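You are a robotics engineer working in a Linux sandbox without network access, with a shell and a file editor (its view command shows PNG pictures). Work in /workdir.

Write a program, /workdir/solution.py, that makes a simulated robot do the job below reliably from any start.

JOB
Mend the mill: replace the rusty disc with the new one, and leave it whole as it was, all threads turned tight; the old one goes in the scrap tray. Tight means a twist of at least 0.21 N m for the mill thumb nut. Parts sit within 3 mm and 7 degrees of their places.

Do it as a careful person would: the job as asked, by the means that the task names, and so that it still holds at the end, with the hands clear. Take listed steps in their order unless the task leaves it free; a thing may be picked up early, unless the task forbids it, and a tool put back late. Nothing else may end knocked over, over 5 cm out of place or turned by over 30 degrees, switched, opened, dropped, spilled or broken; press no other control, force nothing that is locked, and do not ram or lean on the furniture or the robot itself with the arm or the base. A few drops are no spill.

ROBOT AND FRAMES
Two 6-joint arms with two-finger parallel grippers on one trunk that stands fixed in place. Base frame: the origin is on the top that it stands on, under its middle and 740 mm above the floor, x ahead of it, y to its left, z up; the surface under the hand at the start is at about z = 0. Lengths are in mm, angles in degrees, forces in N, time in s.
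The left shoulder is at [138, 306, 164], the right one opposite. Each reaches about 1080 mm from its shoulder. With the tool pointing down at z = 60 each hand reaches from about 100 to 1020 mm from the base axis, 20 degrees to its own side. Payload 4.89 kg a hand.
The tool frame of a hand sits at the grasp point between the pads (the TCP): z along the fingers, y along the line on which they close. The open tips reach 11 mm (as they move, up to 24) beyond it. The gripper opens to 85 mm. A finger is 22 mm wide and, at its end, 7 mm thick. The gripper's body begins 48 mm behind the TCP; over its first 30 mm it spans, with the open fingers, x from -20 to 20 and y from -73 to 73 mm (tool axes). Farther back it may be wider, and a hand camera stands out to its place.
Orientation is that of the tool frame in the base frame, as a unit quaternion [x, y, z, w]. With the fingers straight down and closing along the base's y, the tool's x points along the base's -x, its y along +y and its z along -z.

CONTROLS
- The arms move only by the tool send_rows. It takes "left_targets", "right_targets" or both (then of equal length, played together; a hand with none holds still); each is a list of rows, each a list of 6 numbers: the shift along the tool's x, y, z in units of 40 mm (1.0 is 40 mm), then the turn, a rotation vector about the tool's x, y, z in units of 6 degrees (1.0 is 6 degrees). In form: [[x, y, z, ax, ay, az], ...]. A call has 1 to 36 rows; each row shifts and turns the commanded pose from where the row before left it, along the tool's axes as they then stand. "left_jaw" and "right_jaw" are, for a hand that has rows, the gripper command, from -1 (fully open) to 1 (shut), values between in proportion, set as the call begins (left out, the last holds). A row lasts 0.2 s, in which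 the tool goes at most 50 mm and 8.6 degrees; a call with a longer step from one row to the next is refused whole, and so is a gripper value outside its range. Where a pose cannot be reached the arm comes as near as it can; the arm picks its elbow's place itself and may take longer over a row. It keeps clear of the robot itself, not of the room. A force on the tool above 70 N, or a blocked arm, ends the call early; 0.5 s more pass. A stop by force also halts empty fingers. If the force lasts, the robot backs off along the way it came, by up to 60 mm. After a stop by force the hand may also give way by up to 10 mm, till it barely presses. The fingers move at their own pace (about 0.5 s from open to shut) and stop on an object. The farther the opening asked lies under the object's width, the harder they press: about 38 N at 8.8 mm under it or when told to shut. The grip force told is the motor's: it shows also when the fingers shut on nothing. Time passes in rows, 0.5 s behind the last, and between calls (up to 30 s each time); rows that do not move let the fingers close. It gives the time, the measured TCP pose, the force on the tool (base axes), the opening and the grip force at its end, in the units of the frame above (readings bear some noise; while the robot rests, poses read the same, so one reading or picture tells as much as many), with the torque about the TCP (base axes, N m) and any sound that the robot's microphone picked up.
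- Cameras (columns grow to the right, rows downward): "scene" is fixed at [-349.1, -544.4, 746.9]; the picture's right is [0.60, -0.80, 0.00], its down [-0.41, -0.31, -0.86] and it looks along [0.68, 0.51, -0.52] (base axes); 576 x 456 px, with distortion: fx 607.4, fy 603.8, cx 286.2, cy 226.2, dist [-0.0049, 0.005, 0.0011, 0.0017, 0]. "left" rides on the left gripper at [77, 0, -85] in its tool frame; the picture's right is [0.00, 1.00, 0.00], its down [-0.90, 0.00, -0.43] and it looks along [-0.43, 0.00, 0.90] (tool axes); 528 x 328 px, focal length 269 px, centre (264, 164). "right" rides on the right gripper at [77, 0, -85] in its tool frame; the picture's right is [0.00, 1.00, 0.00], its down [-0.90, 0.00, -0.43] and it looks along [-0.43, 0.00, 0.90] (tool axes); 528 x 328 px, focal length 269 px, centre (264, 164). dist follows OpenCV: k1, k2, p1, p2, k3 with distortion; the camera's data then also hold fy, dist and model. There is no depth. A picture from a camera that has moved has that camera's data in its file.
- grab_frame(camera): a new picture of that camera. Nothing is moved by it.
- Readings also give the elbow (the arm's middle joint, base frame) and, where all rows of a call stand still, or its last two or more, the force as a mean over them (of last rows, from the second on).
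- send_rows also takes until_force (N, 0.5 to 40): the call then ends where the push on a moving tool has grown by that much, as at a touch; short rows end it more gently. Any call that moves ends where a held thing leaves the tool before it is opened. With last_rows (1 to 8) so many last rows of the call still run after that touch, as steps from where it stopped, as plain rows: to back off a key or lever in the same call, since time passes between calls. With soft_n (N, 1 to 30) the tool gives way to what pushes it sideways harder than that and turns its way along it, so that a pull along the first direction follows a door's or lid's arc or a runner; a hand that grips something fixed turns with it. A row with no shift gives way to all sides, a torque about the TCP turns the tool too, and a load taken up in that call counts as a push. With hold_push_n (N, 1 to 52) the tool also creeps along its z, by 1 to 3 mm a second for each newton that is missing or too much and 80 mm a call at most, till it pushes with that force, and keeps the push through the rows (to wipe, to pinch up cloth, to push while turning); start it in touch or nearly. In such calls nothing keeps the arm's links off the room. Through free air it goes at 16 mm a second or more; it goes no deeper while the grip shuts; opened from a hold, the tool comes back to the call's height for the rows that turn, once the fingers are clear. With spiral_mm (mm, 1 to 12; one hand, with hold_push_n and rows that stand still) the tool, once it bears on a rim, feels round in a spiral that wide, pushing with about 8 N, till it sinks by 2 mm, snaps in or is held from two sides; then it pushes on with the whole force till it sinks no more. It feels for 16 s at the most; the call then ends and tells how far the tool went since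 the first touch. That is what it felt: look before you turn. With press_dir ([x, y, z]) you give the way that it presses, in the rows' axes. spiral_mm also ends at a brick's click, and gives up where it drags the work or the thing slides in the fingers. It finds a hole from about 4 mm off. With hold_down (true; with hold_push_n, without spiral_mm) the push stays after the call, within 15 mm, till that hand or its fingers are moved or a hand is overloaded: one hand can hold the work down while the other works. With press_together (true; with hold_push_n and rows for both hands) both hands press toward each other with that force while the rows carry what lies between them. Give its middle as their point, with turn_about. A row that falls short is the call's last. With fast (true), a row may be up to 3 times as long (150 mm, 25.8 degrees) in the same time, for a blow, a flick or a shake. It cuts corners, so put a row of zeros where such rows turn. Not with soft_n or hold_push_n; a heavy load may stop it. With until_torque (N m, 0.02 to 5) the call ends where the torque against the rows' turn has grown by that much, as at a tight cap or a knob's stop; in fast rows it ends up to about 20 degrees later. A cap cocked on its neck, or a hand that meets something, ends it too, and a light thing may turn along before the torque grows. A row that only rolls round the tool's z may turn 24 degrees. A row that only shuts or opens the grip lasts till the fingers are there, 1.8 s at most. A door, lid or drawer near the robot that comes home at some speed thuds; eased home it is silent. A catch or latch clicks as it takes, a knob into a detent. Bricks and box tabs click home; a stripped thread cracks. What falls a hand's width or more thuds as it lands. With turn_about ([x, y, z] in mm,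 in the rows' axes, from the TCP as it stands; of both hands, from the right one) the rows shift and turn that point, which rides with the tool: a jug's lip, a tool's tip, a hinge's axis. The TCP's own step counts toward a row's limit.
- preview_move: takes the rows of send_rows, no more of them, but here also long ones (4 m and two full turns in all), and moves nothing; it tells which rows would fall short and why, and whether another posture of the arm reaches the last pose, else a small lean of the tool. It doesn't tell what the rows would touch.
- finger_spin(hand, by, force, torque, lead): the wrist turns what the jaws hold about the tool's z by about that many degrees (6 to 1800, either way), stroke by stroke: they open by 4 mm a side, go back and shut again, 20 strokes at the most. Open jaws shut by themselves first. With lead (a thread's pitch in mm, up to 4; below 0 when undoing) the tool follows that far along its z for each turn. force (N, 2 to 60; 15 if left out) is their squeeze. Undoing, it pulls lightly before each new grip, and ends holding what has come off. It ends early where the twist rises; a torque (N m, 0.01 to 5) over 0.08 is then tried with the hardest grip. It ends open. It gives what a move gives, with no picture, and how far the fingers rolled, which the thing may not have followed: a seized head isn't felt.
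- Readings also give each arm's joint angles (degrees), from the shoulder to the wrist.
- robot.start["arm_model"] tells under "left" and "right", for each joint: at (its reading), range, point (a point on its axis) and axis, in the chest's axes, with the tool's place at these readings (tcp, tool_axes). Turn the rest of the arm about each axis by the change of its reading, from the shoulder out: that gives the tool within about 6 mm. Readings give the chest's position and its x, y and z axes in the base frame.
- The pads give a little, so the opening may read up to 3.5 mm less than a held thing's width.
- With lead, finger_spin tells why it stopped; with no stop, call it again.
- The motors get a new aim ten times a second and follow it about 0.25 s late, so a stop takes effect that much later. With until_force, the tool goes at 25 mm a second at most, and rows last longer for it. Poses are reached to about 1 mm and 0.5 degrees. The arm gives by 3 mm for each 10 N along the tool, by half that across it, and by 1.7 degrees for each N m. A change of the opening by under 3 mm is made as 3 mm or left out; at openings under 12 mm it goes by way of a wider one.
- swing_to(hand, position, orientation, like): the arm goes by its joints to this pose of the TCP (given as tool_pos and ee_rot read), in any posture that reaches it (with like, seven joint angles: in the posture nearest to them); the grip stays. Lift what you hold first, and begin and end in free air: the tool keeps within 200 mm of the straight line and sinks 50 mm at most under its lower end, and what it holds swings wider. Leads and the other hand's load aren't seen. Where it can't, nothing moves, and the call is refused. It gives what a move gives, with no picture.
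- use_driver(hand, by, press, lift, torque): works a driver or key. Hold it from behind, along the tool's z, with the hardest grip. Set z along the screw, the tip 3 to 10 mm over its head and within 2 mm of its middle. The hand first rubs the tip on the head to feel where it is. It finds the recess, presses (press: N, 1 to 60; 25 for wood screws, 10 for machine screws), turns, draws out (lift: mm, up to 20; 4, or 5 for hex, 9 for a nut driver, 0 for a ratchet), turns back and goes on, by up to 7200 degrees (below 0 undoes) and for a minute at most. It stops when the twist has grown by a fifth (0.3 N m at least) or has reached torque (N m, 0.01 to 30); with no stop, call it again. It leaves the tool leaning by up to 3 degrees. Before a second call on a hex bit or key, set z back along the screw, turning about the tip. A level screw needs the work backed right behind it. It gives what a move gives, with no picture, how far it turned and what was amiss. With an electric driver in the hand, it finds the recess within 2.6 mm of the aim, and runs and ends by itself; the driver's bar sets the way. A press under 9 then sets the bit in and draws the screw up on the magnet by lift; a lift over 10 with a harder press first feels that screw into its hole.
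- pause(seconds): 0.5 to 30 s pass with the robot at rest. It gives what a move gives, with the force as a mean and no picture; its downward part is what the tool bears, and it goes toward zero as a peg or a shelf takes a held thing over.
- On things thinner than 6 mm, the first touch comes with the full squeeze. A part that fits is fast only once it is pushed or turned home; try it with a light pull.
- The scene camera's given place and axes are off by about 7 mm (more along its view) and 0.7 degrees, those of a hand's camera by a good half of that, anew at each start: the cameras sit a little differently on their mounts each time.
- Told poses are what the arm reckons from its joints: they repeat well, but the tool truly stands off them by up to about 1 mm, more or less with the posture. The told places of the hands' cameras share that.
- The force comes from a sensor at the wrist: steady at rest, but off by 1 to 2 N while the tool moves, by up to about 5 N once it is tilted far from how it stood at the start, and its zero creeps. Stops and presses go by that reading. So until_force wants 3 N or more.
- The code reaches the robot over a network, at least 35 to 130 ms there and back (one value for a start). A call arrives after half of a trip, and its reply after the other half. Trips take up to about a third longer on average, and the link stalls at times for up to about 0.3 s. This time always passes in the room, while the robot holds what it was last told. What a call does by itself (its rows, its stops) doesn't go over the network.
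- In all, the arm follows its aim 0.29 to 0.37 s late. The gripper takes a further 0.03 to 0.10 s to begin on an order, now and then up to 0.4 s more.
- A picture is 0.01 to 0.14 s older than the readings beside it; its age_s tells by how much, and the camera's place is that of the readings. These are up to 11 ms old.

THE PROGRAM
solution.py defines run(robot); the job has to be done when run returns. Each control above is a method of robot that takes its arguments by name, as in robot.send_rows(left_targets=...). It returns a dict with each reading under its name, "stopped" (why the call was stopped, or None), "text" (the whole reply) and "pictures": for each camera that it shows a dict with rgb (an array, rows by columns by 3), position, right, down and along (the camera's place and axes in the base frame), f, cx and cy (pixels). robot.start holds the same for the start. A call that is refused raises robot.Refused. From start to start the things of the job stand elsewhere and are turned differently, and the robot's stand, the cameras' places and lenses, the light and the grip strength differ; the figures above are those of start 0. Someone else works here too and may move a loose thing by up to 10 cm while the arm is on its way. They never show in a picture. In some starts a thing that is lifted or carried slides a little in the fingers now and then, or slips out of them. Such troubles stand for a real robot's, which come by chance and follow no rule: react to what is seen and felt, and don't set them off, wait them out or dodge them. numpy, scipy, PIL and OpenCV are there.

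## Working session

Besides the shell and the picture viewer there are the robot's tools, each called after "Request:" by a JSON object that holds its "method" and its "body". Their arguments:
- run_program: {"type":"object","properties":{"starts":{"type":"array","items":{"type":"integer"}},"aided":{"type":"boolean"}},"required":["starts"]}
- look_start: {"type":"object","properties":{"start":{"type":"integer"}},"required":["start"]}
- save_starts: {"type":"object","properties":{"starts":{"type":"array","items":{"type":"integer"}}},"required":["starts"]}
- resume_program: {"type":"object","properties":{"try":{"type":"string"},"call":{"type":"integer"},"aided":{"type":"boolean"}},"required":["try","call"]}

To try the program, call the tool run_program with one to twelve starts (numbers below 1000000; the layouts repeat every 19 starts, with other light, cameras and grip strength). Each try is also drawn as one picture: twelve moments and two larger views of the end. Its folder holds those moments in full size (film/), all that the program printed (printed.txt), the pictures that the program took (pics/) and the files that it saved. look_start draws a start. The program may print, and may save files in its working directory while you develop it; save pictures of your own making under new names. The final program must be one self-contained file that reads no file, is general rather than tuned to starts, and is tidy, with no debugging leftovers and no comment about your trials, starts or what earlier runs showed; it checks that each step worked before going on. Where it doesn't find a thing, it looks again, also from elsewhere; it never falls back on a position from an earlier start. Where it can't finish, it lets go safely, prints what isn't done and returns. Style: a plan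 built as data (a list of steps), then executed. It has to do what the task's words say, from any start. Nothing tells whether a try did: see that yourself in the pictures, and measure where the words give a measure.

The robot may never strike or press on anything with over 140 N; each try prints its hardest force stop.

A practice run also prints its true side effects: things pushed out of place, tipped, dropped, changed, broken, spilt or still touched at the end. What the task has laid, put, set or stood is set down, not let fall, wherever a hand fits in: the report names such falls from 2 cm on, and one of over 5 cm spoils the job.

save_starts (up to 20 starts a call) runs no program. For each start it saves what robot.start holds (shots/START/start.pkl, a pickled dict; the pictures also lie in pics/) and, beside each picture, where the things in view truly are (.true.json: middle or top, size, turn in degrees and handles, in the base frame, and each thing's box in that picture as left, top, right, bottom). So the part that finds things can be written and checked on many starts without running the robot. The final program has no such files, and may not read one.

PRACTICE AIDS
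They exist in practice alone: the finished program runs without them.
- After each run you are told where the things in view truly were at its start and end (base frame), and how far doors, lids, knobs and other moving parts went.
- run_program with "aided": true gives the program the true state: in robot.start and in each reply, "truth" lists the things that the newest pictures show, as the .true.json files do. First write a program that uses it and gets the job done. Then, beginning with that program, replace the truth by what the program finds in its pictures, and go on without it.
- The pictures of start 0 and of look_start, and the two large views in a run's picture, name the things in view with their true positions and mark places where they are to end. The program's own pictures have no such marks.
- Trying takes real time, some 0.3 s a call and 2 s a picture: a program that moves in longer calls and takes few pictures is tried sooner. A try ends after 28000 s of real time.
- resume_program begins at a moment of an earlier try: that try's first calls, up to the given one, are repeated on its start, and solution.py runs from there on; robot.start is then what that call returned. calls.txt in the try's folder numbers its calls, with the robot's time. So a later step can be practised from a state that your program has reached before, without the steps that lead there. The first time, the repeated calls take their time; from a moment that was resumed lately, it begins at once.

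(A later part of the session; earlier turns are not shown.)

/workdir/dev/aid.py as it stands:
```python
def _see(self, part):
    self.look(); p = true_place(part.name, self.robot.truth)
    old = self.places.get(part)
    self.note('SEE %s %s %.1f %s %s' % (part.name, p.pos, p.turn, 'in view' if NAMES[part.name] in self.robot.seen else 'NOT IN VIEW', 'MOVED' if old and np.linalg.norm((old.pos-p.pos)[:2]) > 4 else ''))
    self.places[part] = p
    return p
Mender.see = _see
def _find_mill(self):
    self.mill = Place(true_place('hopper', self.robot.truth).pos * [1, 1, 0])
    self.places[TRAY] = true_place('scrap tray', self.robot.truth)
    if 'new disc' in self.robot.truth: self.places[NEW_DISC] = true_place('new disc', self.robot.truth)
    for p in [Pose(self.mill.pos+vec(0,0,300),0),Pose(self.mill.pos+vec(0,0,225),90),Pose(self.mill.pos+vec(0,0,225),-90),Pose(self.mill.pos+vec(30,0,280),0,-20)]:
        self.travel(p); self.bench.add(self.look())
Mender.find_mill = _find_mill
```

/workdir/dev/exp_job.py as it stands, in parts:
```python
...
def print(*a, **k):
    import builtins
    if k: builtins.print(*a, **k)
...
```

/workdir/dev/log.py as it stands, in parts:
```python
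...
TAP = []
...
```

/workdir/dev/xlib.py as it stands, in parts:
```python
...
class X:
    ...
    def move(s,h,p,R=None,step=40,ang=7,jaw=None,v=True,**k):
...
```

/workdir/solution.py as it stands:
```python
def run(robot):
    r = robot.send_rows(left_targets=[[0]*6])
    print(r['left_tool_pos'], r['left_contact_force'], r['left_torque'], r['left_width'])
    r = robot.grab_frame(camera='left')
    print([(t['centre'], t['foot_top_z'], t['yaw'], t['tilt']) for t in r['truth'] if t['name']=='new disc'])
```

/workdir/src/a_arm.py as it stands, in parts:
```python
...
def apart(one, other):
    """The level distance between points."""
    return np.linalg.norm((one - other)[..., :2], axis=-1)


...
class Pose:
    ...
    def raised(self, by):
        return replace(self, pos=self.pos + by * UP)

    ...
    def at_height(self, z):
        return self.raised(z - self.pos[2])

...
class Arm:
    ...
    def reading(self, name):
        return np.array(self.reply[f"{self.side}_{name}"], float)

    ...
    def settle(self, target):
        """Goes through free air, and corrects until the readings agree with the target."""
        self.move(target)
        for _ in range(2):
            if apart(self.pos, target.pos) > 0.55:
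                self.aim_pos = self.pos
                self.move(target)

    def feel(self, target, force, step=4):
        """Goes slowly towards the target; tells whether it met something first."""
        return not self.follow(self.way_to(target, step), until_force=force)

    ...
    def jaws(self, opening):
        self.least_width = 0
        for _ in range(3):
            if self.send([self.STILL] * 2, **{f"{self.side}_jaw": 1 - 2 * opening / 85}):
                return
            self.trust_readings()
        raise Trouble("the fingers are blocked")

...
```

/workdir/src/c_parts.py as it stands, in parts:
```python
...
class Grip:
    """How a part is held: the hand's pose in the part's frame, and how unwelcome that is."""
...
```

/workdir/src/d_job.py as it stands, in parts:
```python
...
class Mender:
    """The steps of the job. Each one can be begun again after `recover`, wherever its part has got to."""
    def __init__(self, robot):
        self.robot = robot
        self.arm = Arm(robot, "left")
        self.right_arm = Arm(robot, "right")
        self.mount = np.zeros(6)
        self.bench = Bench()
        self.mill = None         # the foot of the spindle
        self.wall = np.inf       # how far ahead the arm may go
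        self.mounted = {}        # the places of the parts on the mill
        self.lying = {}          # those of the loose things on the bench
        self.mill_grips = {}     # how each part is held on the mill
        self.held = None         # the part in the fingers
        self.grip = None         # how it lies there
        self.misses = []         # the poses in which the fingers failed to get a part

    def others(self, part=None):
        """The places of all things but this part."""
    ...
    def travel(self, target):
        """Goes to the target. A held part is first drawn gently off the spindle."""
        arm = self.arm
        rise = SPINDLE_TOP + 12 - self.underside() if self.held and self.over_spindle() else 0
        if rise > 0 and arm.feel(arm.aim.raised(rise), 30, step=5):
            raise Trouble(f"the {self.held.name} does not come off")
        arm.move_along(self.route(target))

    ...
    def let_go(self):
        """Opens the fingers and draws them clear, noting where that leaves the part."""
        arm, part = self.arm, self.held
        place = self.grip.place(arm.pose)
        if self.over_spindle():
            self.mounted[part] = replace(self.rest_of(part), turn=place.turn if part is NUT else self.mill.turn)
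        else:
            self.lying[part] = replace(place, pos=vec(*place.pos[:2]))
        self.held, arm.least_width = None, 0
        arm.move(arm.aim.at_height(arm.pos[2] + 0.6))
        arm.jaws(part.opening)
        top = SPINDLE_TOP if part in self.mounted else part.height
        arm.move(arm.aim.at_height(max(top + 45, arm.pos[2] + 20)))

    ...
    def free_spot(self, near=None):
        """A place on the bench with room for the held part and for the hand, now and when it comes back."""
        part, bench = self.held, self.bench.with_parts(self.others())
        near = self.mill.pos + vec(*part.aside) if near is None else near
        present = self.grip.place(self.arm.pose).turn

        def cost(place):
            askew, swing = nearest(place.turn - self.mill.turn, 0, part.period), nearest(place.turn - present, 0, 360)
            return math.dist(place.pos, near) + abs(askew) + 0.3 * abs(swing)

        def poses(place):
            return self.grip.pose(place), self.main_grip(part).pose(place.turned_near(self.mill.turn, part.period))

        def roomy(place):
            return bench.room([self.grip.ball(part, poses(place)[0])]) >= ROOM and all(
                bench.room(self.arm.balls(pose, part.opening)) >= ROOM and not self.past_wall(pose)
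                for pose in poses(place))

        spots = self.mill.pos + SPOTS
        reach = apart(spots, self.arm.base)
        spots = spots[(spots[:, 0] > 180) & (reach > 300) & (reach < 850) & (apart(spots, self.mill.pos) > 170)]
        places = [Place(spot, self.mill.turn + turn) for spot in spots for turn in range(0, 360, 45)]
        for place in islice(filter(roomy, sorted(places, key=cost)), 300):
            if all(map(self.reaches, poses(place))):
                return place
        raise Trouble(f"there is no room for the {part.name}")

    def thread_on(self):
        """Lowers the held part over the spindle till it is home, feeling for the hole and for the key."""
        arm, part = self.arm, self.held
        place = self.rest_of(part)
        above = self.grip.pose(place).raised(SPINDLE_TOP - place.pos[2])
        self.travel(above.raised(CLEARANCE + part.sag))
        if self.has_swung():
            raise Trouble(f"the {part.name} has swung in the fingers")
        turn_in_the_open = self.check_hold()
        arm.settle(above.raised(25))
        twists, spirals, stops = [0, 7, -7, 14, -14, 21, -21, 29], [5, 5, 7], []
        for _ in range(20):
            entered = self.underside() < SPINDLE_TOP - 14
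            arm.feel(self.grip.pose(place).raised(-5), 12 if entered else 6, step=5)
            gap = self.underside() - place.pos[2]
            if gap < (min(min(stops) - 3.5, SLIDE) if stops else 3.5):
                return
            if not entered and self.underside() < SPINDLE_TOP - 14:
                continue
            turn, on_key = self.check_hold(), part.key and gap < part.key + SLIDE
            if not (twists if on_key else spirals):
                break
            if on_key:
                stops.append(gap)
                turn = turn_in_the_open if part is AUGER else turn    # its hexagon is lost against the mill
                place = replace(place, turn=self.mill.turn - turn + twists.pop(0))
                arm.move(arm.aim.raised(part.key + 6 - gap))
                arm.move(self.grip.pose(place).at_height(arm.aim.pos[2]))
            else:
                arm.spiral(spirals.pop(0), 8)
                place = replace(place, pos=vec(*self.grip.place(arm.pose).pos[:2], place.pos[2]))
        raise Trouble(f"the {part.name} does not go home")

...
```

```bash
cd /workdir; cat dev/gaps.py; for n in 032 039 042; do python3 dev/gaps.py $n; done
```

```text
import sys,glob,re,numpy as np,collections
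H={'new disc':70.5,'runner':86.5,'auger':145.5,'hopper':139,'crank':171,'thumb nut':195.5}; R=collections.defaultdict(list); odd=[]
for f in sorted(sum((glob.glob('/workdir/runs/%s*/log.txt'%a) for a in sys.argv[1:]),[])):
    part=None; seq=[]
    def end():
        if seq:
            R[part].append(seq[-1])
            if len([s for s in seq if s=='s' or s=='m' or s>3.5])>0: odd.append('%s %s %s'%(f.split('/')[-2][4:],part,seq[:14]))
    for l in open(f):
        if '# STEP' in l or 'TROUBLE' in l: end(); seq=[]
        if '# STEP put on the' in l: part=l.split('put on the ')[1].strip()
        if 'feel<thread_on' in l: seq.append(round(eval(re.search(r'\[.*?\]',l).group(0))[2]-H[part],1))
        if 'spiral<' in l: seq.append('s')
for p,v in R.items(): print(p,np.percentile([x for x in v if x!='s'],[0,5,50,95,100]))
print('\n'.join(odd))
new disc [-0.7   -0.59   0.05   1.275  2.1  ]
runner [-1.8   -1.36  -0.05   1.075  1.9  ]
auger [-3.3  -2.05 -0.3   0.55  0.6 ]
hopper [-0.5  -0.35  0.    0.6   0.7 ]
crank [-1.   -0.95 -0.7   0.25  0.5 ]
thumb nut [-3.3 -2.7 -0.9 -0.1 -0.1]
start108 thumb nut [7.3, 's', -2.1]
start122 new disc [85.7, 0.4]
start122 runner [99.9, 0.0]
start123 new disc [4.6, -0.5]
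start123 auger [18.1, 17.2, 's', -3.3]
start124 runner [115.1, 's', -0.3]
start126 new disc [60.7, 0.1]
start127 new disc [88.3, -0.1]
start127 runner [121.1, 's', 0.2]
start128 new disc [130.3, 's', 0.4]
start129 thumb nut [7.5, 's', -0.2]
start130 runner [99.7, 0.1]
start130 auger [17.8, 17.8, 's', -0.7]
start131 new disc [48.9, 9.0, 2.1]
start131 crank [23.5, 's', 0.0]
new disc [-0.6  -0.6  -0.3   0.39  0.5 ]
runner [-1.1   -0.88  -0.2    1.295  1.9  ]
auger [-2.9  -1.8  -0.5   0.29  0.4 ]
hopper [-0.8  -0.8   0.1   0.69  0.8 ]
crank [-0.9   -0.735 -0.1    0.515  0.9  ]
thumb nut [-1.2  -0.87  0.05  0.56  1.  ]
start127 new disc [115.1, 0.5]
start127 runner [113.9, 's', -0.7]
start127 thumb nut [7.3, 's', 0.0]
start132 new disc [114.9, -0.3]
start132 runner [113.5, 's', -1.1]
start132 auger [5.7, 4.9, 3.6, 3.8, -2.9]
start133 new disc [115.2, -0.6]
start133 auger [88.9, 's', -0.6]
start133 crank [23.4, 's', 0.0]
start133 thumb nut [6.4, 's', -1.2]
start134 new disc [131.8, 's', 0.3]
start134 runner [99.6, -0.2]
start134 thumb nut [7.3, 's', 0.2]
start135 new disc [100.0, 0.3]
start135 runner [100.1, 84.0, 's', -0.4]
start136 new disc [130.7, 's', -0.2]
start136 runner [115.2, 's', 0.3]
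start137 runner [115.2, 's', 0.0]
start138 new disc [7.4, -0.3]
start139 runner [84.0, -0.2]
start139 crank [22.7, 's', -0.9]
start140 new disc [114.6, -0.6]
start140 runner [113.7, 's', -0.7]
start141 runner [114.5, 's', -0.6]
new disc [-0.3   -0.245 -0.05   1.84   2.5  ]
runner [-0.8   -0.745  0.     0.86   1.3  ]
auger [-0.8   -0.745 -0.25   0.29   0.4  ]
hopper [-1.2   -0.925 -0.45   0.245  0.3  ]
crank [-1.3  -1.19 -0.45  0.09  0.2 ]
thumb nut [-0.9   -0.845 -0.65  -0.055  0.   ]
start157 new disc [98.5, -0.1]
start157 runner [116.1, 's', 0.3]
start158 new disc [113.0, -0.3]
start158 runner [85.1, 84.9, 's', 0.5]
start159 runner [100.0, 99.6, 's', 0.0]
start159 crank [22.2, 's', -1.1]
start160 new disc [9.5, -0.1]
start160 crank [22.0, 's', -0.9]
start161 new disc [66.5, 0.3]
start162 new disc [115.5, 115.2, 's', 0.1]
start162 runner [99.1, -0.7]
start164 runner [114.3, 's', -0.5]
start165 new disc [115.6, 0.0]
start165 crank [5.3, 4.7, -0.4]
start166 runner [115.6, 's', 0.3]
start167 new disc [97.7, -0.1]
start167 runner [115.3, 's', 0.1]
start168 runner [19.3, 0.0]
```

```bash
cd /workdir; cat dev/ed.py; python3 - <<'E'
p='/workdir/src/d_job.py'
s=open(p).read()
def sub(a,b):
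    global s
    assert s.count(a)==1,(s.count(a),a)
    s=s.replace(a,b)
sub('''        self.misses = []         # the poses in which the fingers failed to get a part
''','''        self.misses = []         # the poses in which the fingers failed to get a part
        self.spots = SPOTS       # where no part has been laid down yet, from the mill
''')
sub('''            self.lying[part] = replace(place, pos=vec(*place.pos[:2]))
''','''            self.lying[part] = replace(place, pos=vec(*place.pos[:2]))
            self.spots = self.spots[apart(self.mill.pos + self.spots, place.pos) > 15]
''')
sub('''        spots = self.mill.pos + SPOTS
''','''        spots = self.mill.pos + self.spots
''')
sub('''        """Lowers the held part over the spindle till it is home, feeling for the hole and for the key."""
''','''        """Lowers the held part over the spindle till it is home, feeling for the hole and for the key.

        A part that has met its key is home where it sinks clearly deeper than at most turns.
        """
''')
sub('''        twists, spirals, stops = [0, 7, -7, 14, -14, 21, -21, 29], [5, 5, 7], []
''','''        twists, spirals, stops, home = [0, 7, -7, 14, -14, 21, -21, 29], [5, 5, 7], [], 3.5
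''')
sub('''            if gap < (min(min(stops) - 3.5, SLIDE) if stops else 3.5):
''','''            if gap < home:
''')
sub('''                stops.append(gap)
                turn = turn_in_the_open if part is AUGER else turn    # its hexagon is lost against the mill
                place = replace(place, turn=self.mill.turn - turn + twists.pop(0))
''','''                stops.append((gap, place.turn))
                home = min(np.median(stops, axis=0)[0] - 3.5, SLIDE)
                least_gap, best_turn = min(stops)
                turn = turn_in_the_open if part is AUGER else turn    # its hexagon is lost against the mill
                place = replace(place, turn=best_turn if least_gap < home else self.mill.turn - turn + twists.pop(0))
''')
open(p,'w').write(s)
E
awk 'length>120' src/*.py; cat dev/exp_twist.py | head -40; cat dev/exp_moved.py | head -40
```

```text
def sub(path, *pairs):
    path='/workdir/'+path; s=open(path).read()
    for a,b in pairs:
        if isinstance(a,tuple): a=s[s.index(a[0]):s.index(a[1],s.index(a[0]))] if a[1] else s[s.index(a[0]):]
        assert s.count(a)==1,(path,a,s.count(a))
        s=s.replace(a,b)
    open(path,'w').write(s)


# ---- experiment: the runner is left turned on its seat
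_turn_true = Mender.turn_true
def xturn(m):
    if m.held is not RUNNER: return _turn_true(m)
    rng = np.random.default_rng(int(m.robot.start['pictures']['left']['rgb'].sum()))
    place = m.grip.place(m.arm.pose); a = rng.uniform(10, 30) * rng.choice([-1, 1])
    for t in (a, -a):
        pose = m.grip.pose(replace(place, turn=place.turn + t)).raised(0.5)
        if m.reaches(pose): print('runner left turned by', round(t)); return m.arm.move(pose)
Mender.turn_true = xturn


# ---- experiment: are there grips after a part was moved by 50..100 mm?
def xmoved(m):
    rng = np.random.default_rng(1); keep = dict(m.lying)
    for part in (NEW_DISC, RUNNER, AUGER, HOPPER, CRANK, NUT):
        if part not in m.lying: m.find(part)
        home = m.lying.pop(part); heights = m.bench.heights.copy(); out = []
        m.bench.cap(home.carry(part.looks.middle), part.looks.radius + 25, 0); base = m.bench.heights.copy()
        for k in range(40):
            place = Place(home.pos + about_z(rng.uniform(0, 360)) @ vec(rng.uniform(50, 100), 0), home.turn + rng.uniform(-30, 30))
            m.bench.heights = base.copy(); bench = m.bench.with_parts(m.others(part))
            pts = place.carry(np.vstack(part.blocks or [part.looks.edges[:, :3]]))
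            if bench.room([(vec(*p[:2]), 0) for p in pts[::2]]) < 6: continue
            m.travel(m.clear_over([Pose(home.pos, 90)])[0]) if k == 0 else 0
            c = m.best_grip(part, place)
            out.append('NONE%s' % np.round(place.pos[:2]) if not c else '%s%d' % ('s' if c[0].cost else 'm', m.bench.with_parts(m.others(part)).room(m.arm.balls(c[1], part.opening))))
        m.bench.heights = heights; m.lying[part] = home
        note('XMOVED %s %s' % (part.name, ' '.join(out)))
        m.lying.pop(part); m.bench.cap(home.carry(part.looks.middle), part.looks.radius + 25, 0); m.mounted[part] = m.rest_of(part)
PLAN = PLAN[:11] + [('x', xmoved)]
```

```bash
cd /workdir; cat > dev/exp_low.py <<'E'


# ---- experiment: keyed parts hang low in the fingers
_shut_on = Mender.shut_on
def xshut(m, part, pose, top):
    if part.key and sys._getframe(1).f_code.co_name == 'take_from_bench' and 'put on' in TAP[0].step_:
        rng = np.random.default_rng(TAP[0].n)
        pose = pose.raised(rng.uniform(3, 4.5))
    return _shut_on(m, part, pose, top)
Mender.shut_on = xshut
E
cat src/*.py dev/log.py dev/exp_low.py > solution.py
```

```text
(no output)
```

Request:
{"method": "run_program", "body": {"starts": [202,170,171,172], "aided": true}}

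```text
start 202: the program ran to its end; ended at 708 s after 469 calls; force stops 1, the hardest at 70 N; side effects: none; picture: runs/048_start202/film.png
truly, at the start (base frame, mm): mill runner middle [420.0, -60.0, 74.0], turned -90.0 degrees; feed auger middle [420.0, -60.0, 115.0], turned -90.0 degrees; corn hopper middle [420.0, -60.0, 89.0], turned -90.0 degrees; mill crank middle [420.0, -100.0, 170.0], turned -90.0 degrees; mill thumb nut middle [420.0, -60.0, 171.0], turned -90.0 degrees; scrap top [480.0, 240.0, 4.0], turned -90.0 degrees; corn mill leaflet middle [596.0, -395.0, 133.0], turned -104.0 degrees; scrap tray middle [480.0, 240.0, 13.0], turned -90.0 degrees
truly, at the end (base frame, mm): new disc middle [420.0, -59.0, 54.0], turned -89.0 degrees; mill runner middle [420.0, -60.0, 74.0], turned -85.0 degrees; feed auger middle [510.0, 390.0, 38.0], turned -81.0 degrees; corn hopper middle [661.0, 420.0, 50.0], turned -90.0 degrees; mill crank middle [541.0, 51.0, 26.0], turned -90.0 degrees; mill thumb nut middle [630.0, 270.0, 9.0], turned -179.0 degrees; rusty disc middle [480.0, 240.0, 12.0], turned -90.0 degrees; scrap top [480.0, 240.0, 4.0], turned -90.0 degrees; scrap tray middle [480.0, 240.0, 13.0], turned -90.0 degrees
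Could not put on the new disc: the new disc has slid in the fingers.
Could not put on the new disc: the new disc has slid in the fingers.
Could not put on the auger: the fingers did not get the auger.
Could not put on the auger: the fingers did not get the auger.
Could not put on the auger: the fingers did not get the auger.
Could not put on the auger: the fingers did not get the auger.
Could not put on the auger: the fingers did not get the auger.
Could not put on the auger: the fingers did not get the auger.
Could not put on the auger: the fingers did not get the auger.
Could not put on the auger: the fingers did not get the auger.
Could not put on the auger: the fingers did not get the auger.
Could not put on the auger: the fingers did not get the auger.
Not done: put on the auger; put on the hopper; put on the crank; put on the thumb nut; screw the thumb nut tight; check the mill and draw the hand clear.

start 170: the program ran to its end; ended at 746 s after 465 calls; force stops 1, the hardest at 70 N; side effects: none; picture: runs/048_start170/film.png
truly, at the start (base frame, mm): new disc middle [338.0, -88.0, 8.0], turned -15.0 degrees; mill runner middle [420.0, 90.0, 74.0], turned -90.0 degrees; feed auger middle [420.0, 90.0, 115.0], turned -90.0 degrees; corn hopper middle [420.0, 90.0, 89.0], turned -90.0 degrees; mill crank middle [420.0, 50.0, 170.0], turned -90.0 degrees; mill thumb nut middle [420.0, 90.0, 171.0], turned -90.0 degrees; scrap top [480.0, 390.0, 4.0], turned -90.0 degrees; scrap tray middle [480.0, 390.0, 13.0], turned -90.0 degrees; corn mill leaflet middle [641.0, -267.0, 133.0], turned -76.0 degrees
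truly, at the end (base frame, mm): new disc middle [420.0, 90.0, 54.0], turned -90.0 degrees; mill runner middle [420.0, 89.0, 74.0], turned -89.0 degrees; feed auger middle [511.0, 541.0, 38.0], turned -82.0 degrees; corn hopper middle [659.0, 572.0, 50.0], turned -90.0 degrees; mill crank middle [540.0, 201.0, 26.0], turned -90.0 degrees; mill thumb nut middle [632.0, 420.0, 9.0], turned 179.0 degrees; rusty disc middle [480.0, 389.0, 12.0], turned -90.0 degrees; scrap top [480.0, 390.0, 4.0], turned -90.0 degrees; scrap tray middle [480.0, 390.0, 13.0], turned -90.0 degrees
Could not take off the runner: the part slipped out of the fingers.
Could not put on the auger: the fingers did not get the auger.
Could not put on the auger: the fingers did not get the auger.
Could not put on the auger: the fingers did not get the auger.
Could not put on the auger: the fingers did not get the auger.
Could not put on the auger: the fingers did not get the auger.
Could not put on the auger: the fingers did not get the auger.
Could not put on the auger: the fingers did not get the auger.
Could not put on the auger: the fingers did not get the auger.
Could not put on the auger: the fingers did not get the auger.
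Could not put on the auger: the fingers did not get the auger.
Not done: put on the auger; put on the hopper; put on the crank; put on the thumb nut; screw the thumb nut tight; check the mill and draw the hand clear.

start 171: the program ran to its end; ended at 701 s after 423 calls; force stops 0; side effects: none; picture: runs/048_start171/film.png
truly, at the start (base frame, mm): new disc middle [207.0, -25.0, 8.0], turned -167.0 degrees; mill runner middle [320.0, 90.0, 74.0], turned -90.0 degrees; feed auger middle [320.0, 90.0, 115.0], turned -90.0 degrees; corn hopper middle [320.0, 90.0, 89.0], turned -90.0 degrees; mill crank middle [320.0, 50.0, 170.0], turned -90.0 degrees; mill thumb nut middle [320.0, 90.0, 171.0], turned -90.0 degrees; scrap top [380.0, 390.0, 4.0], turned -90.0 degrees; scrap tray middle [380.0, 390.0, 13.0], turned -90.0 degrees; corn mill leaflet middle [507.0, -264.0, 133.0], turned -102.0 degrees
truly, at the end (base frame, mm): new disc middle [320.0, 91.0, 54.0], turned 91.0 degrees; mill runner middle [320.0, 90.0, 74.0], turned -91.0 degrees; feed auger middle [410.0, 541.0, 38.0], turned -83.0 degrees; corn hopper middle [560.0, 569.0, 50.0], turned -90.0 degrees; mill crank middle [439.0, 201.0, 26.0], turned -90.0 degrees; mill thumb nut middle [530.0, 420.0, 9.0], turned -180.0 degrees; rusty disc middle [381.0, 391.0, 12.0], turned -91.0 degrees; scrap top [380.0, 390.0, 4.0], turned -90.0 degrees; scrap tray middle [380.0, 390.0, 13.0], turned -90.0 degrees
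Could not put on the auger: the fingers did not get the auger.
Could not put on the auger: the fingers did not get the auger.
Could not put on the auger: the fingers did not get the auger.
Could not put on the auger: the fingers did not get the auger.
Could not put on the auger: the fingers did not get the auger.
Could not put on the auger: the fingers did not get the auger.
Could not put on the auger: the fingers did not get the auger.
Could not put on the auger: the fingers did not get the auger.
Could not put on the auger: the fingers did not get the auger.
Could not put on the auger: the fingers did not get the auger.
Not done: put on the auger; put on the hopper; put on the crank; put on the thumb nut; screw the thumb nut tight; check the mill and draw the hand clear.

start 172: the program ran to its end; ended at 708 s after 440 calls; force stops 1, the hardest at 70 N; side effects: none; picture: runs/048_start172/film.png
truly, at the start (base frame, mm): new disc middle [244.0, -193.0, 8.0], turned -52.0 degrees; mill runner middle [270.0, 40.0, 74.0], turned -90.0 degrees; feed auger middle [270.0, 40.0, 115.0], turned -90.0 degrees; corn hopper middle [270.0, 40.0, 89.0], turned -90.0 degrees; mill crank middle [270.0, 0.0, 170.0], turned -90.0 degrees; mill thumb nut middle [270.0, 40.0, 171.0], turned -90.0 degrees; corn mill leaflet middle [551.0, -181.0, 133.0], turned -96.0 degrees; scrap tray middle [330.0, 340.0, 13.0], turned -90.0 degrees
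truly, at the end (base frame, mm): new disc middle [270.0, 40.0, 54.0], turned -89.0 degrees; mill runner middle [270.0, 39.0, 74.0], turned -89.0 degrees; feed auger middle [360.0, 491.0, 38.0], turned -98.0 degrees; corn hopper middle [510.0, 521.0, 50.0], turned -90.0 degrees; mill crank middle [390.0, 149.0, 26.0], turned -90.0 degrees; mill thumb nut middle [481.0, 370.0, 9.0], turned 179.0 degrees; rusty disc middle [330.0, 342.0, 12.0], turned -90.0 degrees; scrap top [330.0, 340.0, 4.0], turned -90.0 degrees; scrap tray middle [330.0, 340.0, 13.0], turned -90.0 degrees
Could not put on the auger: the fingers did not get the auger.
Could not put on the auger: the fingers did not get the auger.
Could not put on the auger: the fingers did not get the auger.
Could not put on the auger: the fingers did not get the auger.
Could not put on the auger: the fingers did not get the auger.
Could not put on the auger: the fingers did not get the auger.
Could not put on the auger: the fingers did not get the auger.
Could not put on the auger: the fingers did not get the auger.
Could not put on the auger: the fingers did not get the auger.
Could not put on the auger: the fingers did not get the auger.
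Not done: put on the auger; put on the hopper; put on the crank; put on the thumb nut; screw the thumb nut tight; check the mill and draw the hand clear.
```

```bash
cd /workdir; python3 dev/gaps.py 048
```

```text
new disc [3.2  3.22 3.3  4.22 4.4 ]
runner [-1.4   -1.265 -0.5    2.475  3.   ]
start170 new disc [3.8, 3.8, 3.7, 10.6, 10.5, 10.4, 3.3]
start170 runner [84.2, 84.3, 's', -0.5]
start171 new disc [4.9, 3.2]
start171 runner [83.5, 83.4, 's', -1.4]
start172 runner [114.1, 's', -0.5]
start202 new disc [60.9, 4.4, 4.4]
start202 new disc [44.9, 3.3]
```

```bash
cd /workdir; f=runs/048_start170/log.txt; n=$(grep -n 'STEP put on the auger' $f | cut -d: -f1); sed -n "$n,\$p" $f | grep -v preview | cut -c1-260 | head -70; grep -h -B3 -A3 '70 N\|above 70\|overload' runs/048_*/log.txt | cut -c1-300 | head -30
```

```text
   # STEP put on the auger
317 t521 move_along<travel<sight [511.6, 570.6, 238.9] yaw -90.0 tilt 0.3 F [-0.3, -0.5, 0.1] T 0.01 w 72.4 j -124.9  
319 PIC p030 ['sight', 'take_from_bench'] 
   # LOCATE auger q 0.51 at [510.6 570.2] 4 reach 150 known 0.1 3.8 err [-0.4 -0.8  0. ] 4.0 tilt 0
   # BEST_GRIP (-90, 0.0, '', -90, 12)
321 t524 move_along<travel<shut_on [510.9, 569.7, 109.5] yaw -90.0 tilt 0.3 F [-0.3, -1.0, -0.2] T 0.0 w 72.4 j -124.8  
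322 t525 jaws<shut_on<xshut [510.8, 569.8, 109.4] yaw -90.0 tilt 0.3 F [-0.3, -0.8, -0.3] T 0.01 w 60.3 j -124.8  
323 t528 feel<shut_on<xshut [511.1, 569.6, 71.4] yaw -90.0 tilt 0.3 F [-0.8, -0.9, 0.5] T 0.0 w 60.3 j -124.8  
324 t529 move_along<move<settle [511.1, 569.7, 71.4] yaw -90.0 tilt 0.3 F [-0.9, -1.2, 0.5] T 0.0 w 60.3 j -124.8  
325 t530 move_along<move<settle [510.3, 570.4, 71.5] yaw -90.0 tilt 0.3 F [-0.4, -1.4, 0.1] T 0.0 w 60.3 j -124.8  
326 t531 jaws<shut_on<xshut [510.4, 570.5, 72.7] yaw -90.0 tilt 0.3 F [-1.2, -1.6, 3.5] T 0.01 w 24.8 j -124.8  
   # TROUBLE the fingers did not get the auger
327 t533 jaws<withdraw<recover [510.3, 570.5, 71.8] yaw -90.0 tilt 0.3 F [0.2, -1.0, -0.7] T 0.01 w 39.2 j -124.8  
328 t535 move_along<move<withdraw [510.2, 570.3, 240.4] yaw -90.0 tilt 0.2 F [-0.6, -1.0, -0.2] T 0.0 w 39.2 j -124.8  
330 t536 move_along<travel<sight [510.2, 570.3, 239.9] yaw -90.0 tilt 0.3 F [-0.9, -1.3, 0.1] T 0.0 w 39.2 j -124.8  
332 PIC p031 ['sight', 'take_from_bench'] 
   # LOCATE auger q 0.55 at [509.8 570. ] 56 reach 150 known 0.8 -3.7 err [-0.2 -0.   0. ] -3.5 tilt 0
   # BEST_GRIP (-90, 0.0, '', 210, 12)
334 t546 move_along<travel<shut_on [511.0, 569.8, 240.0] yaw 159.9 tilt 0.2 F [-0.8, -0.8, 0.1] T 0.0 w 39.2 j 125.2  
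335 t548 move_along<travel<shut_on [511.0, 570.6, 109.7] yaw -149.7 tilt 0.1 F [-0.1, -1.3, 0.4] T -0.01 w 39.2 j 175.4  
336 t550 jaws<shut_on<xshut [511.0, 570.5, 109.7] yaw -149.7 tilt 0.1 F [0.0, -1.7, 0.0] T 0.0 w 60.1 j 175.4  
337 t553 feel<shut_on<xshut [511.1, 570.6, 72.5] yaw -149.7 tilt 0.1 F [-0.8, -0.8, 0.6] T 0.0 w 60.1 j 175.4  
338 t554 move_along<move<settle [511.2, 570.7, 72.6] yaw -149.7 tilt 0.1 F [-0.9, -1.1, 0.6] T 0.0 w 60.1 j 175.4  
339 t555 move_along<move<settle [510.0, 569.7, 71.3] yaw -149.7 tilt 0.1 F [-0.5, -0.2, 0.4] T -0.01 w 60.1 j 175.5  
340 t556 move_along<move<settle [511.1, 569.6, 71.6] yaw -149.7 tilt 0.1 F [-0.8, -1.1, 0.4] T -0.01 w 60.1 j 175.5  
341 t557 jaws<shut_on<xshut [511.0, 569.7, 73.1] yaw -149.7 tilt 0.2 F [-0.7, -1.8, 3.0] T 0.01 w 23.2 j 175.6  
   # TROUBLE the fingers did not get the auger
342 t559 jaws<withdraw<recover [510.9, 569.6, 72.2] yaw -149.7 tilt 0.1 F [-0.9, -0.7, -0.2] T 0.0 w 37.7 j 175.6  
343 t560 move_along<move<withdraw [510.9, 570.1, 240.7] yaw -149.7 tilt 0.3 F [-0.8, -1.8, -0.7] T -0.01 w 37.7 j 175.3  
345 t569 move_along<travel<sight [510.8, 570.0, 239.6] yaw -41.0 tilt 0.1 F [-0.9, -1.0, -0.9] T -0.01 w 37.7 j -75.8  
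346 t571 move_along<travel<sight [511.0, 570.1, 239.8] yaw -89.8 tilt 0.1 F [-0.4, -1.1, -0.6] T 0.0 w 37.7 j -124.8  
348 PIC p032 ['sight', 'take_from_bench'] 
   # LOCATE auger q 0.46 at [510.6 568.8] 14 reach 150 known 1.3 14.1 err [-0.4 -0.2  0. ] 4.2 tilt 0
   # BEST_GRIP (-90, 0.0, '', -30, 12)
350 t576 move_along<travel<shut_on [510.8, 570.6, 109.7] yaw -29.9 tilt 0.2 F [-0.7, -0.8, 0.3] T 0.01 w 37.7 j -64.8  
351 t577 jaws<shut_on<xshut [511.0, 569.5, 109.8] yaw -29.9 tilt 0.2 F [-1.1, -1.0, 0.4] T 0.0 w 60.3 j -64.7  
352 t580 feel<shut_on<xshut [511.0, 570.1, 70.8] yaw -29.9 tilt 0.2 F [-1.1, -1.2, 0.3] T 0.01 w 60.3 j -64.8  
353 t581 move_along<move<settle [511.0, 570.1, 70.9] yaw -29.9 tilt 0.2 F [-0.5, -1.0, 0.3] T 0.01 w 60.3 j -64.8  
354 t583 jaws<shut_on<xshut [511.0, 570.1, 72.6] yaw -30.0 tilt 0.2 F [-1.7, -1.8, 5.5] T -0.01 w 24.8 j -64.8  
   # TROUBLE the fingers did not get the auger
355 t585 jaws<withdraw<recover [511.0, 570.1, 72.6] yaw -29.9 tilt 0.1 F [-0.6, -1.3, -0.6] T -0.01 w 38.8 j -64.8  
356 t586 move_along<move<withdraw [510.3, 570.2, 240.5] yaw -30.0 tilt 0.2 F [-0.3, -1.2, -0.9] T 0.0 w 39.2 j -64.8  
358 t589 move_along<travel<sight [511.0, 570.3, 239.4] yaw -89.8 tilt 0.2 F [-1.0, -1.0, -0.5] T -0.01 w 39.2 j -124.6  
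360 PIC p033 ['sight', 'take_from_bench'] 
   # LOCATE auger q 0.51 at [511.1 569.6] 14 reach 150 known 0.7 14.3 err [ 0.1 -0.4  0. ] 5.5 tilt 0
   # BEST_GRIP (-90, 0.0, '', -90, 12)
362 t592 move_along<travel<shut_on [510.7, 570.2, 110.2] yaw -89.7 tilt 0.2 F [0.0, -1.9, 0.1] T 0.02 w 38.8 j -124.5  
363 t594 jaws<shut_on<xshut [510.8, 570.2, 110.4] yaw -89.7 tilt 0.2 F [-0.4, -1.9, -0.4] T 0.01 w 60.1 j -124.5  
364 t596 feel<shut_on<xshut [510.9, 570.1, 71.3] yaw -89.7 tilt 0.2 F [-0.5, -0.8, 0.4] T 0.01 w 60.1 j -124.5  
365 t598 move_along<move<settle [510.9, 570.2, 71.4] yaw -89.7 tilt 0.2 F [-0.3, -0.6, -0.2] T 0.0 w 60.1 j -124.5  
366 t599 jaws<shut_on<xshut [510.7, 570.4, 72.5] yaw -89.7 tilt 0.1 F [-1.3, -1.2, 4.2] T -0.02 w 24.4 j -124.5  
   # TROUBLE the fingers did not get the auger
367 t601 jaws<withdraw<recover [510.7, 570.4, 72.4] yaw -89.7 tilt 0.1 F [-1.1, -1.3, 0.1] T -0.02 w 38.8 j -124.5  
368 t603 move_along<move<withdraw [510.8, 570.1, 240.2] yaw -89.7 tilt 0.1 F [-0.4, -1.1, -0.7] T 0.0 w 38.8 j -124.5  
370 t604 move_along<travel<sight [510.7, 570.1, 240.2] yaw -90.2 tilt 0.1 F [-0.4, -1.7, -0.3] T 0.0 w 38.8 j -125.0  
372 PIC p034 ['sight', 'take_from_bench'] 
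   # LOCATE auger q 0.51 at [510.4 570. ] 13 reach 150 known 0.3 12.7 err [-0.6 -0.   0. ] 2.9 tilt 0
   # BEST_GRIP (-90, 0.0, '', 210, 12)
374 t613 move_along<travel<shut_on [510.9, 570.4, 239.9] yaw 159.7 tilt 0.3 F [-0.3, -1.4, 0.2] T -0.01 w 38.8 j 125.0  
375 t616 move_along<travel<shut_on [510.6, 570.0, 109.4] yaw -149.8 tilt 0.2 F [-0.7, -1.5, -0.2] T 0.02 w 38.8 j 175.4  
376 t618 jaws<shut_on<xshut [510.6, 569.9, 109.4] yaw -149.8 tilt 0.2 F [-0.6, -1.4, 0.5] T 0.01 w 59.6 j 175.4  
377 t620 feel<shut_on<xshut [510.5, 570.6, 72.0] yaw -149.8 tilt 0.2 F [-1.2, -1.0, 0.0] T 0.0 w 59.6 j 175.4  
378 t622 move_along<move<settle [510.5, 570.6, 72.1] yaw -149.8 tilt 0.2 F [-1.2, -1.0, -0.2] T 0.0 w 59.6 j 175.4  
379 t623 jaws<shut_on<xshut [510.7, 570.7, 72.8] yaw -149.8 tilt 0.2 F [-1.1, -2.0, 2.7] T -0.01 w 23.2 j 175.3  
   # TROUBLE the fingers did not get the auger
380 t624 jaws<withdraw<recover [510.8, 570.3, 71.8] yaw -149.8 tilt 0.2 F [-0.8, -1.6, -0.6] T -0.01 w 37.7 j 175.3  
381 t626 move_along<move<withdraw [509.6, 569.7, 240.1] yaw -149.9 tilt 0.3 F [-0.8, -0.8, -0.3] T -0.02 w 37.7 j 175.4  
383 t634 move_along<travel<sight [509.7, 569.6, 240.0] yaw -41.2 tilt 0.2 F [-0.3, -1.3, -0.1] T 0.0 w 37.7 j -76.1  
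384 t637 move_along<travel<sight [509.8, 569.6, 239.8] yaw -90.2 tilt 0.3 F [-0.6, -1.2, -0.2] T -0.01 w 37.7 j -124.8  
386 PIC p035 ['sight', 'take_from_bench'] 
391 t647 move_along<move<settle [510.2, 569.7, 71.1] yaw -29.7 tilt 0.0 F [-0.7, -0.9, -0.3] T -0.01 w 60.3 j -64.5  
392 t648 move_along<move<settle [510.2, 569.7, 71.0] yaw -30.2 tilt 0.0 F [-0.9, -1.3, 0.2] T -0.01 w 60.3 j -65.0  
393 t649 move_along<move<settle [510.9, 570.6, 70.8] yaw -30.2 tilt 0.1 F [-1.0, -1.1, -0.1] T -0.01 w 60.3 j -65.0  
394 t650 jaws<shut_on<xshut [510.6, 570.6, 72.8] yaw -29.8 tilt 0.0 F [0.1, -1.0, 0.8] T 0.0 w 24.8 j -64.6 stopped in row 1 : the force on the tool passed its limit at 70 N (the readings are from after the stop) 
395 t651 jaws<shut_on<xshut [510.6, 570.7, 72.8] yaw -29.8 tilt 0.0 F [0.2, -1.4, -0.4] T -0.01 w 24.8 j -64.6  
   # TROUBLE the fingers did not get the auger
396 t652 jaws<withdraw<recover [510.6, 570.7, 72.7] yaw -29.8 tilt 0.0 F [0.0, -1.1, -0.2] T 0.0 w 38.8 j -64.6  
--
404 t648 jaws<shut_on<xshut [359.7, 489.9, 109.7] yaw -30.3 tilt 0.2 F [-0.3, -0.2, 0.8] T 0.0 w 59.9 j -69.3  
405 t651 feel<shut_on<xshut [359.4, 490.5, 70.4] yaw -30.3 tilt 0.2 F [-0.1, -0.2, 1.3] T 0.01 w 59.9 j -69.5  
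406 t652 move_along<move<settle [359.4, 490.6, 70.6] yaw -30.3 tilt 0.2 F [0.0, -0.2, 1.1] T 0.0 w 59.9 j -69.5  
407 t653 jaws<shut_on<xshut [359.7, 490.7, 72.7] yaw -30.3 tilt 0.1 F [-0.5, -1.4, 1.6] T -0.01 w 23.2 j -69.5 stopped in row 1 : the force on the tool passed its limit at 70 N (the readings are from after the stop) 
408 t654 jaws<shut_on<xshut [359.8, 490.7, 72.8] yaw -30.3 tilt 0.1 F [-0.7, -1.1, 0.0] T 0.0 w 23.2 j -69.5  
   # TROUBLE the fingers did not get the auger
409 t655 jaws<withdraw<recover [359.8, 490.7, 72.7] yaw -30.3 tilt 0.1 F [-0.2, -0.9, 0.1] T 0.0 w 37.5 j -69.4  
--
386 t598 jaws<shut_on<xshut [510.6, 419.5, 109.9] yaw -29.8 tilt 0.2 F [-1.1, -0.7, 0.0] T 0.01 w 59.6 j -47.1  
387 t601 feel<shut_on<xshut [510.6, 419.5, 70.5] yaw -29.8 tilt 0.2 F [-1.0, -0.6, -0.1] T 0.02 w 59.6 j -47.1  
388 t602 move_along<move<settle [510.5, 419.5, 70.6] yaw -29.8 tilt 0.2 F [-0.9, -0.6, 0.1] T 0.02 w 59.6 j -47.1  
389 t603 jaws<shut_on<xshut [510.5, 419.7, 72.5] yaw -29.8 tilt 0.2 F [-0.1, -0.8, 1.1] T -0.01 w 24.9 j -47.1 stopped in row 2 : the force on the tool passed its limit at 70 N (the readings are from after the stop) 
390 t604 jaws<shut_on<xshut [510.4, 419.8, 72.5] yaw -29.8 tilt 0.2 F [-0.5, -0.7, 0.2] T -0.01 w 24.9 j -47.1  
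   # TROUBLE the fingers did not get the auger
391 t605 jaws<withdraw<recover [510.4, 419.8, 72.5] yaw -29.8 tilt 0.2 F [-0.8, -0.8, -0.2] T 0.0 w 38.7 j -47.1  
```

```bash
cd /workdir; for f in runs/042_*/log.txt runs/039_*/log.txt; do awk '/STEP/{s=$0} /jaws<shut_on/ && s~/auger/ {for(i=1;i<=NF;i++) if($i=="w" && $(i+1)<50) printf "%s ", $(i+1)}' $f; done; echo; f=runs/048_start202/log.txt; n=$(grep -n 'STEP put on the new' $f | cut -d: -f1); sed -n "$n,\$p" $f | grep 'SLIDE\|HELD\|TROUBLE\|feel<thread' | cut -c1-160 | head -20
```

```text
30.0 29.6 29.6 30.0 30.0 29.9 29.9 30.0 30.0 30.0 30.0 30.0 30.0 30.0 30.0 30.0 30.0 30.0 30.0 29.9 29.9 29.9 29.9 30.0 30.0 30.0 30.0 30.0 30.0 30.0 30.0 29.6 30.0 30.0 30.0 30.0 29.9 29.9 30.1 30.1 30.0 30.0 29.9 29.9 30.0 30.0 30.0 30.0 30.0 30.0 
241 PIC p020 ['slide', 'check_hold'] HELD new disc off [-0.7  0.5 -5.9] turn 1.7 tilt 1
   # SLIDE new disc turn 2 rise -7.8
   # TROUBLE the new disc has slid in the fingers
264 PIC p022 ['slide', 'check_hold'] HELD new disc off [-1.7 -0.  -4.7] turn 0.6 tilt 0
   # SLIDE new disc turn -1 rise -5.4
266 t431 feel<thread_on<put_on [419.5, -55.8, 131.4] yaw -89.7 tilt 33.2 F [0.6, -3.9, -5.1] T 0.0 w 56.1 j -57.2 stopped in row 22 : FORCE; the commanded pose 
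267 t434 feel<thread_on<put_on [419.8, -55.5, 74.9] yaw -89.7 tilt 33.3 F [-0.5, -3.3, -3.9] T 0.03 w 56.1 j -57.3 stopped in row 14 : FORCE; the commanded pose
269 PIC p023 ['slide', 'check_hold'] HELD new disc off [-1.4  0.2 -4.4] turn 0.7 tilt 0
   # SLIDE new disc turn 1 rise -5.1
272 t439 feel<thread_on<put_on [419.9, -55.8, 74.9] yaw -90.8 tilt 33.3 F [-0.8, -3.6, -3.9] T 0.05 w 56.1 j -58.6 stopped in row 4 : FORCE; the commanded pose 
274 PIC p024 ['slide', 'check_hold'] HELD new disc off [-1.9  0.1 -4.4] turn 0.8 tilt 0
   # SLIDE new disc turn 1 rise -5.6
   # TROUBLE the new disc has slid in the fingers
299 PIC p026 ['slide', 'check_hold'] HELD new disc off [-0.8  0.6 -3.6] turn 1.8 tilt 0
   # SLIDE new disc turn 1 rise -5.5
303 t488 feel<thread_on<put_on [419.9, -55.4, 115.4] yaw -89.7 tilt 32.9 F [-0.5, 0.4, -4.0] T 0.01 w 56.1 j -57.3 stopped in row 25 : FORCE; the commanded pose
304 t491 feel<thread_on<put_on [419.8, -55.2, 73.8] yaw -90.3 tilt 33.2 F [-1.0, 0.9, -3.0] T 0.02 w 56.1 j -57.9 stopped in row 10 : FORCE; the commanded pose 
320 PIC p028 ['slide', 'check_hold'] HELD runner off [-0.7  0.6 -1.9] turn -3.4 tilt 0
   # SLIDE runner turn -4 rise -2.1
322 t520 feel<thread_on<put_on [420.0, -55.5, 89.5] yaw -89.6 tilt 32.8 F [-0.7, 0.3, -3.3] T 0.02 w 53.9 j -57.1 stopped in row 30 : FORCE; the commanded pose 
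```

```bash
cd /workdir; cat runs/02[0-9]_*/printed.txt runs/03[0-9]_*/printed.txt runs/04[2-4]_*/printed.txt 2>/dev/null | grep 'slipped\|slid' | sed 's/Could not \(put on\|take off\) //' | sort | uniq -c | sort -rn; grep -h 'HELD auger' runs/0[234]*/log.txt | sed 's/.*off//' | awk '{print}' | python3 -c "
import sys,re,numpy as np
z=[float(re.search(r'\[(.*?)\]',l).group(1).split()[-1]) for l in sys.stdin]
print(len(z),np.sort(z)[:15],np.sort(z)[-15:])"; grep -n '67.5\|AUGER' old/*.py dev/aid.py | grep -i 'grip\|auger' | head; ls old
```

```text
     11 the new disc: the part slipped out of the fingers.
      8 the auger: the part slipped out of the fingers.
      7 the runner: the part slipped out of the fingers.
      7 the hopper: the part slipped out of the fingers.
      4 the crank: the part slipped out of the fingers.
      4 Could not put the rusty disc in the scrap tray: the part slipped out of the fingers.
      3 the thumb nut: the part slipped out of the fingers.
      3 the crank: the crank has slid in the fingers.
      3 Could not drop crank: the part slipped out of the fingers.
      2 Could not lay the new disc ready: the part slipped out of the fingers.
      2 Could not drop auger: the part slipped out of the fingers.
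      1 the thumb nut: the thumb nut has slid in the fingers.
      1 the runner: the runner has slid in the fingers.
      1 the new disc: the new disc has slid in the fingers.
      1 the hopper: the hopper has slid in the fingers.
      1 Could not drop rusty disc: the part slipped out of the fingers.
      1 Could not drop runner: the part slipped out of the fingers.
      1 Could not drop hopper: the part slipped out of the fingers.
194 [-158.7 -147.7  -19.    -3.1   -2.9   -2.4   -2.2   -2.1   -1.6   -1.5
   -1.5   -1.3   -1.1   -1.1   -1.1] [1.2 1.3 1.3 1.3 1.3 1.3 1.4 1.4 1.4 1.7 1.8 1.9 2.2 2.2 2.8]
old/solution_028.py:629:    grips=(Grip(vec(0, 0, 26), 67.5),), spare_grips=spare_grips(vec(0, 0, 26), 67.5))
old/solution_028.py:646:AUGER = Part(
old/solution_028.py:651:    grips=(Grip(vec(0, 0, 67.5), -90),), spare_grips=spare_grips(vec(0, 0, 67.5), -90))
old/solution_028.py:700:AUGER_ON_SIDE = fallen(
old/solution_028.py:701:    AUGER,
old/solution_028.py:735:FALLEN = (crank_on_side(1), crank_on_side(-1), AUGER_ON_SIDE, HOPPER_ON_SIDE, NUT_ON_EDGE, NUT_UPSIDE_DOWN)
old/solution_028.py:736:STACK = (OLD_DISC, RUNNER, AUGER, HOPPER, CRANK, NUT)
old/solution_028.py:1270:    ("take off the auger", Mender.lay_aside, AUGER),
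old/solution_028.py:1275:    ("put on the auger", Mender.put_on, AUGER),
old/solution_043.py:665:    grips=(Grip(vec(0, 0, 26), 67.5),), spare_grips=spare_grips(vec(0, 0, 26), 67.5))
log_v1.py
solution_028.py
solution_043.py
src_v1
src_v2
src_v3
src_v4
src_v5
```

```bash
cd /workdir; grep -h 'HELD auger' runs/044_start202/log.txt; grep -l 'LOCATE auger form' runs/0[34]*/log.txt | head -3;  grep 'LOCATE auger form' runs/0[234]*/log.txt | grep 'tilt [89][0-9]' | head -5 | cut -c1-200
```

```text
293 PIC p027 ['slide', 'check_hold'] HELD auger off [0.1 0.  1.3] turn 0.3 tilt 0
runs/031_start101/log.txt
runs/031_start112/log.txt
runs/039_start132/log.txt
runs/023_start40/log.txt:   # LOCATE auger form2 q 0.31 at [366.5 -41.3] 287 reach 150  err [-1.5 -2.3  0. ] 0.0 tilt 91
runs/023_start40/log.txt:   # LOCATE auger form2 q 0.31 at [366.2 -39.1] 286 reach 150  err [-1.8 -0.1  0. ] 0.0 tilt 91
runs/023_start43/log.txt:   # LOCATE auger form2 q 0.27 at [500.8 116.9] 17 reach 150  err [-1.2  3.9  0. ] 0.0 tilt 91
runs/023_start43/log.txt:   # LOCATE auger form2 q 0.20 at [500.5 111.6] 182 reach 150  err [-1.5 -1.4  0. ] 0.0 tilt 91
runs/023_start43/log.txt:   # LOCATE auger form2 q 0.25 at [503.6 115.8] 183 reach 450  err [1.6 2.8 0. ] 0.0 tilt 91
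```

```bash
cd /workdir; cat > dev/exp_auger.py <<'E'


# ---- experiment: widths of the auger at several heights
def xprobe(m):
    place = m.mounted.get(AUGER) or m.lying[AUGER]
    for turn in (0, 60):
        out = []
        for z in (70, 69, 67.5, 66, 64.5, 63, 61.5, 60, 58):
            pose = Grip(vec(0, 0, z), -90 + turn).pose(place)
            if z == 70: m.travel(pose.at_height(SPINDLE_TOP + 35)); m.arm.jaws(60)
            m.arm.feel(pose, 6); m.arm.settle(pose); z0 = m.arm.pos[2] - place.pos[2]; m.arm.jaws(0)
            out.append('%.1f:w%.1f F%.0f' % (z0, m.arm.width, m.arm.reading('contact_force')[2])); m.arm.jaws(60)
        print(' | '.join(out)); m.arm.move(pose.at_height(240))
PLAN = PLAN[:8] + [('x', xprobe)] + PLAN[8:9] + [('x', xprobe)]
E
cat src/*.py dev/log.py dev/exp_auger.py > solution.py
```

```text
(no output)
```

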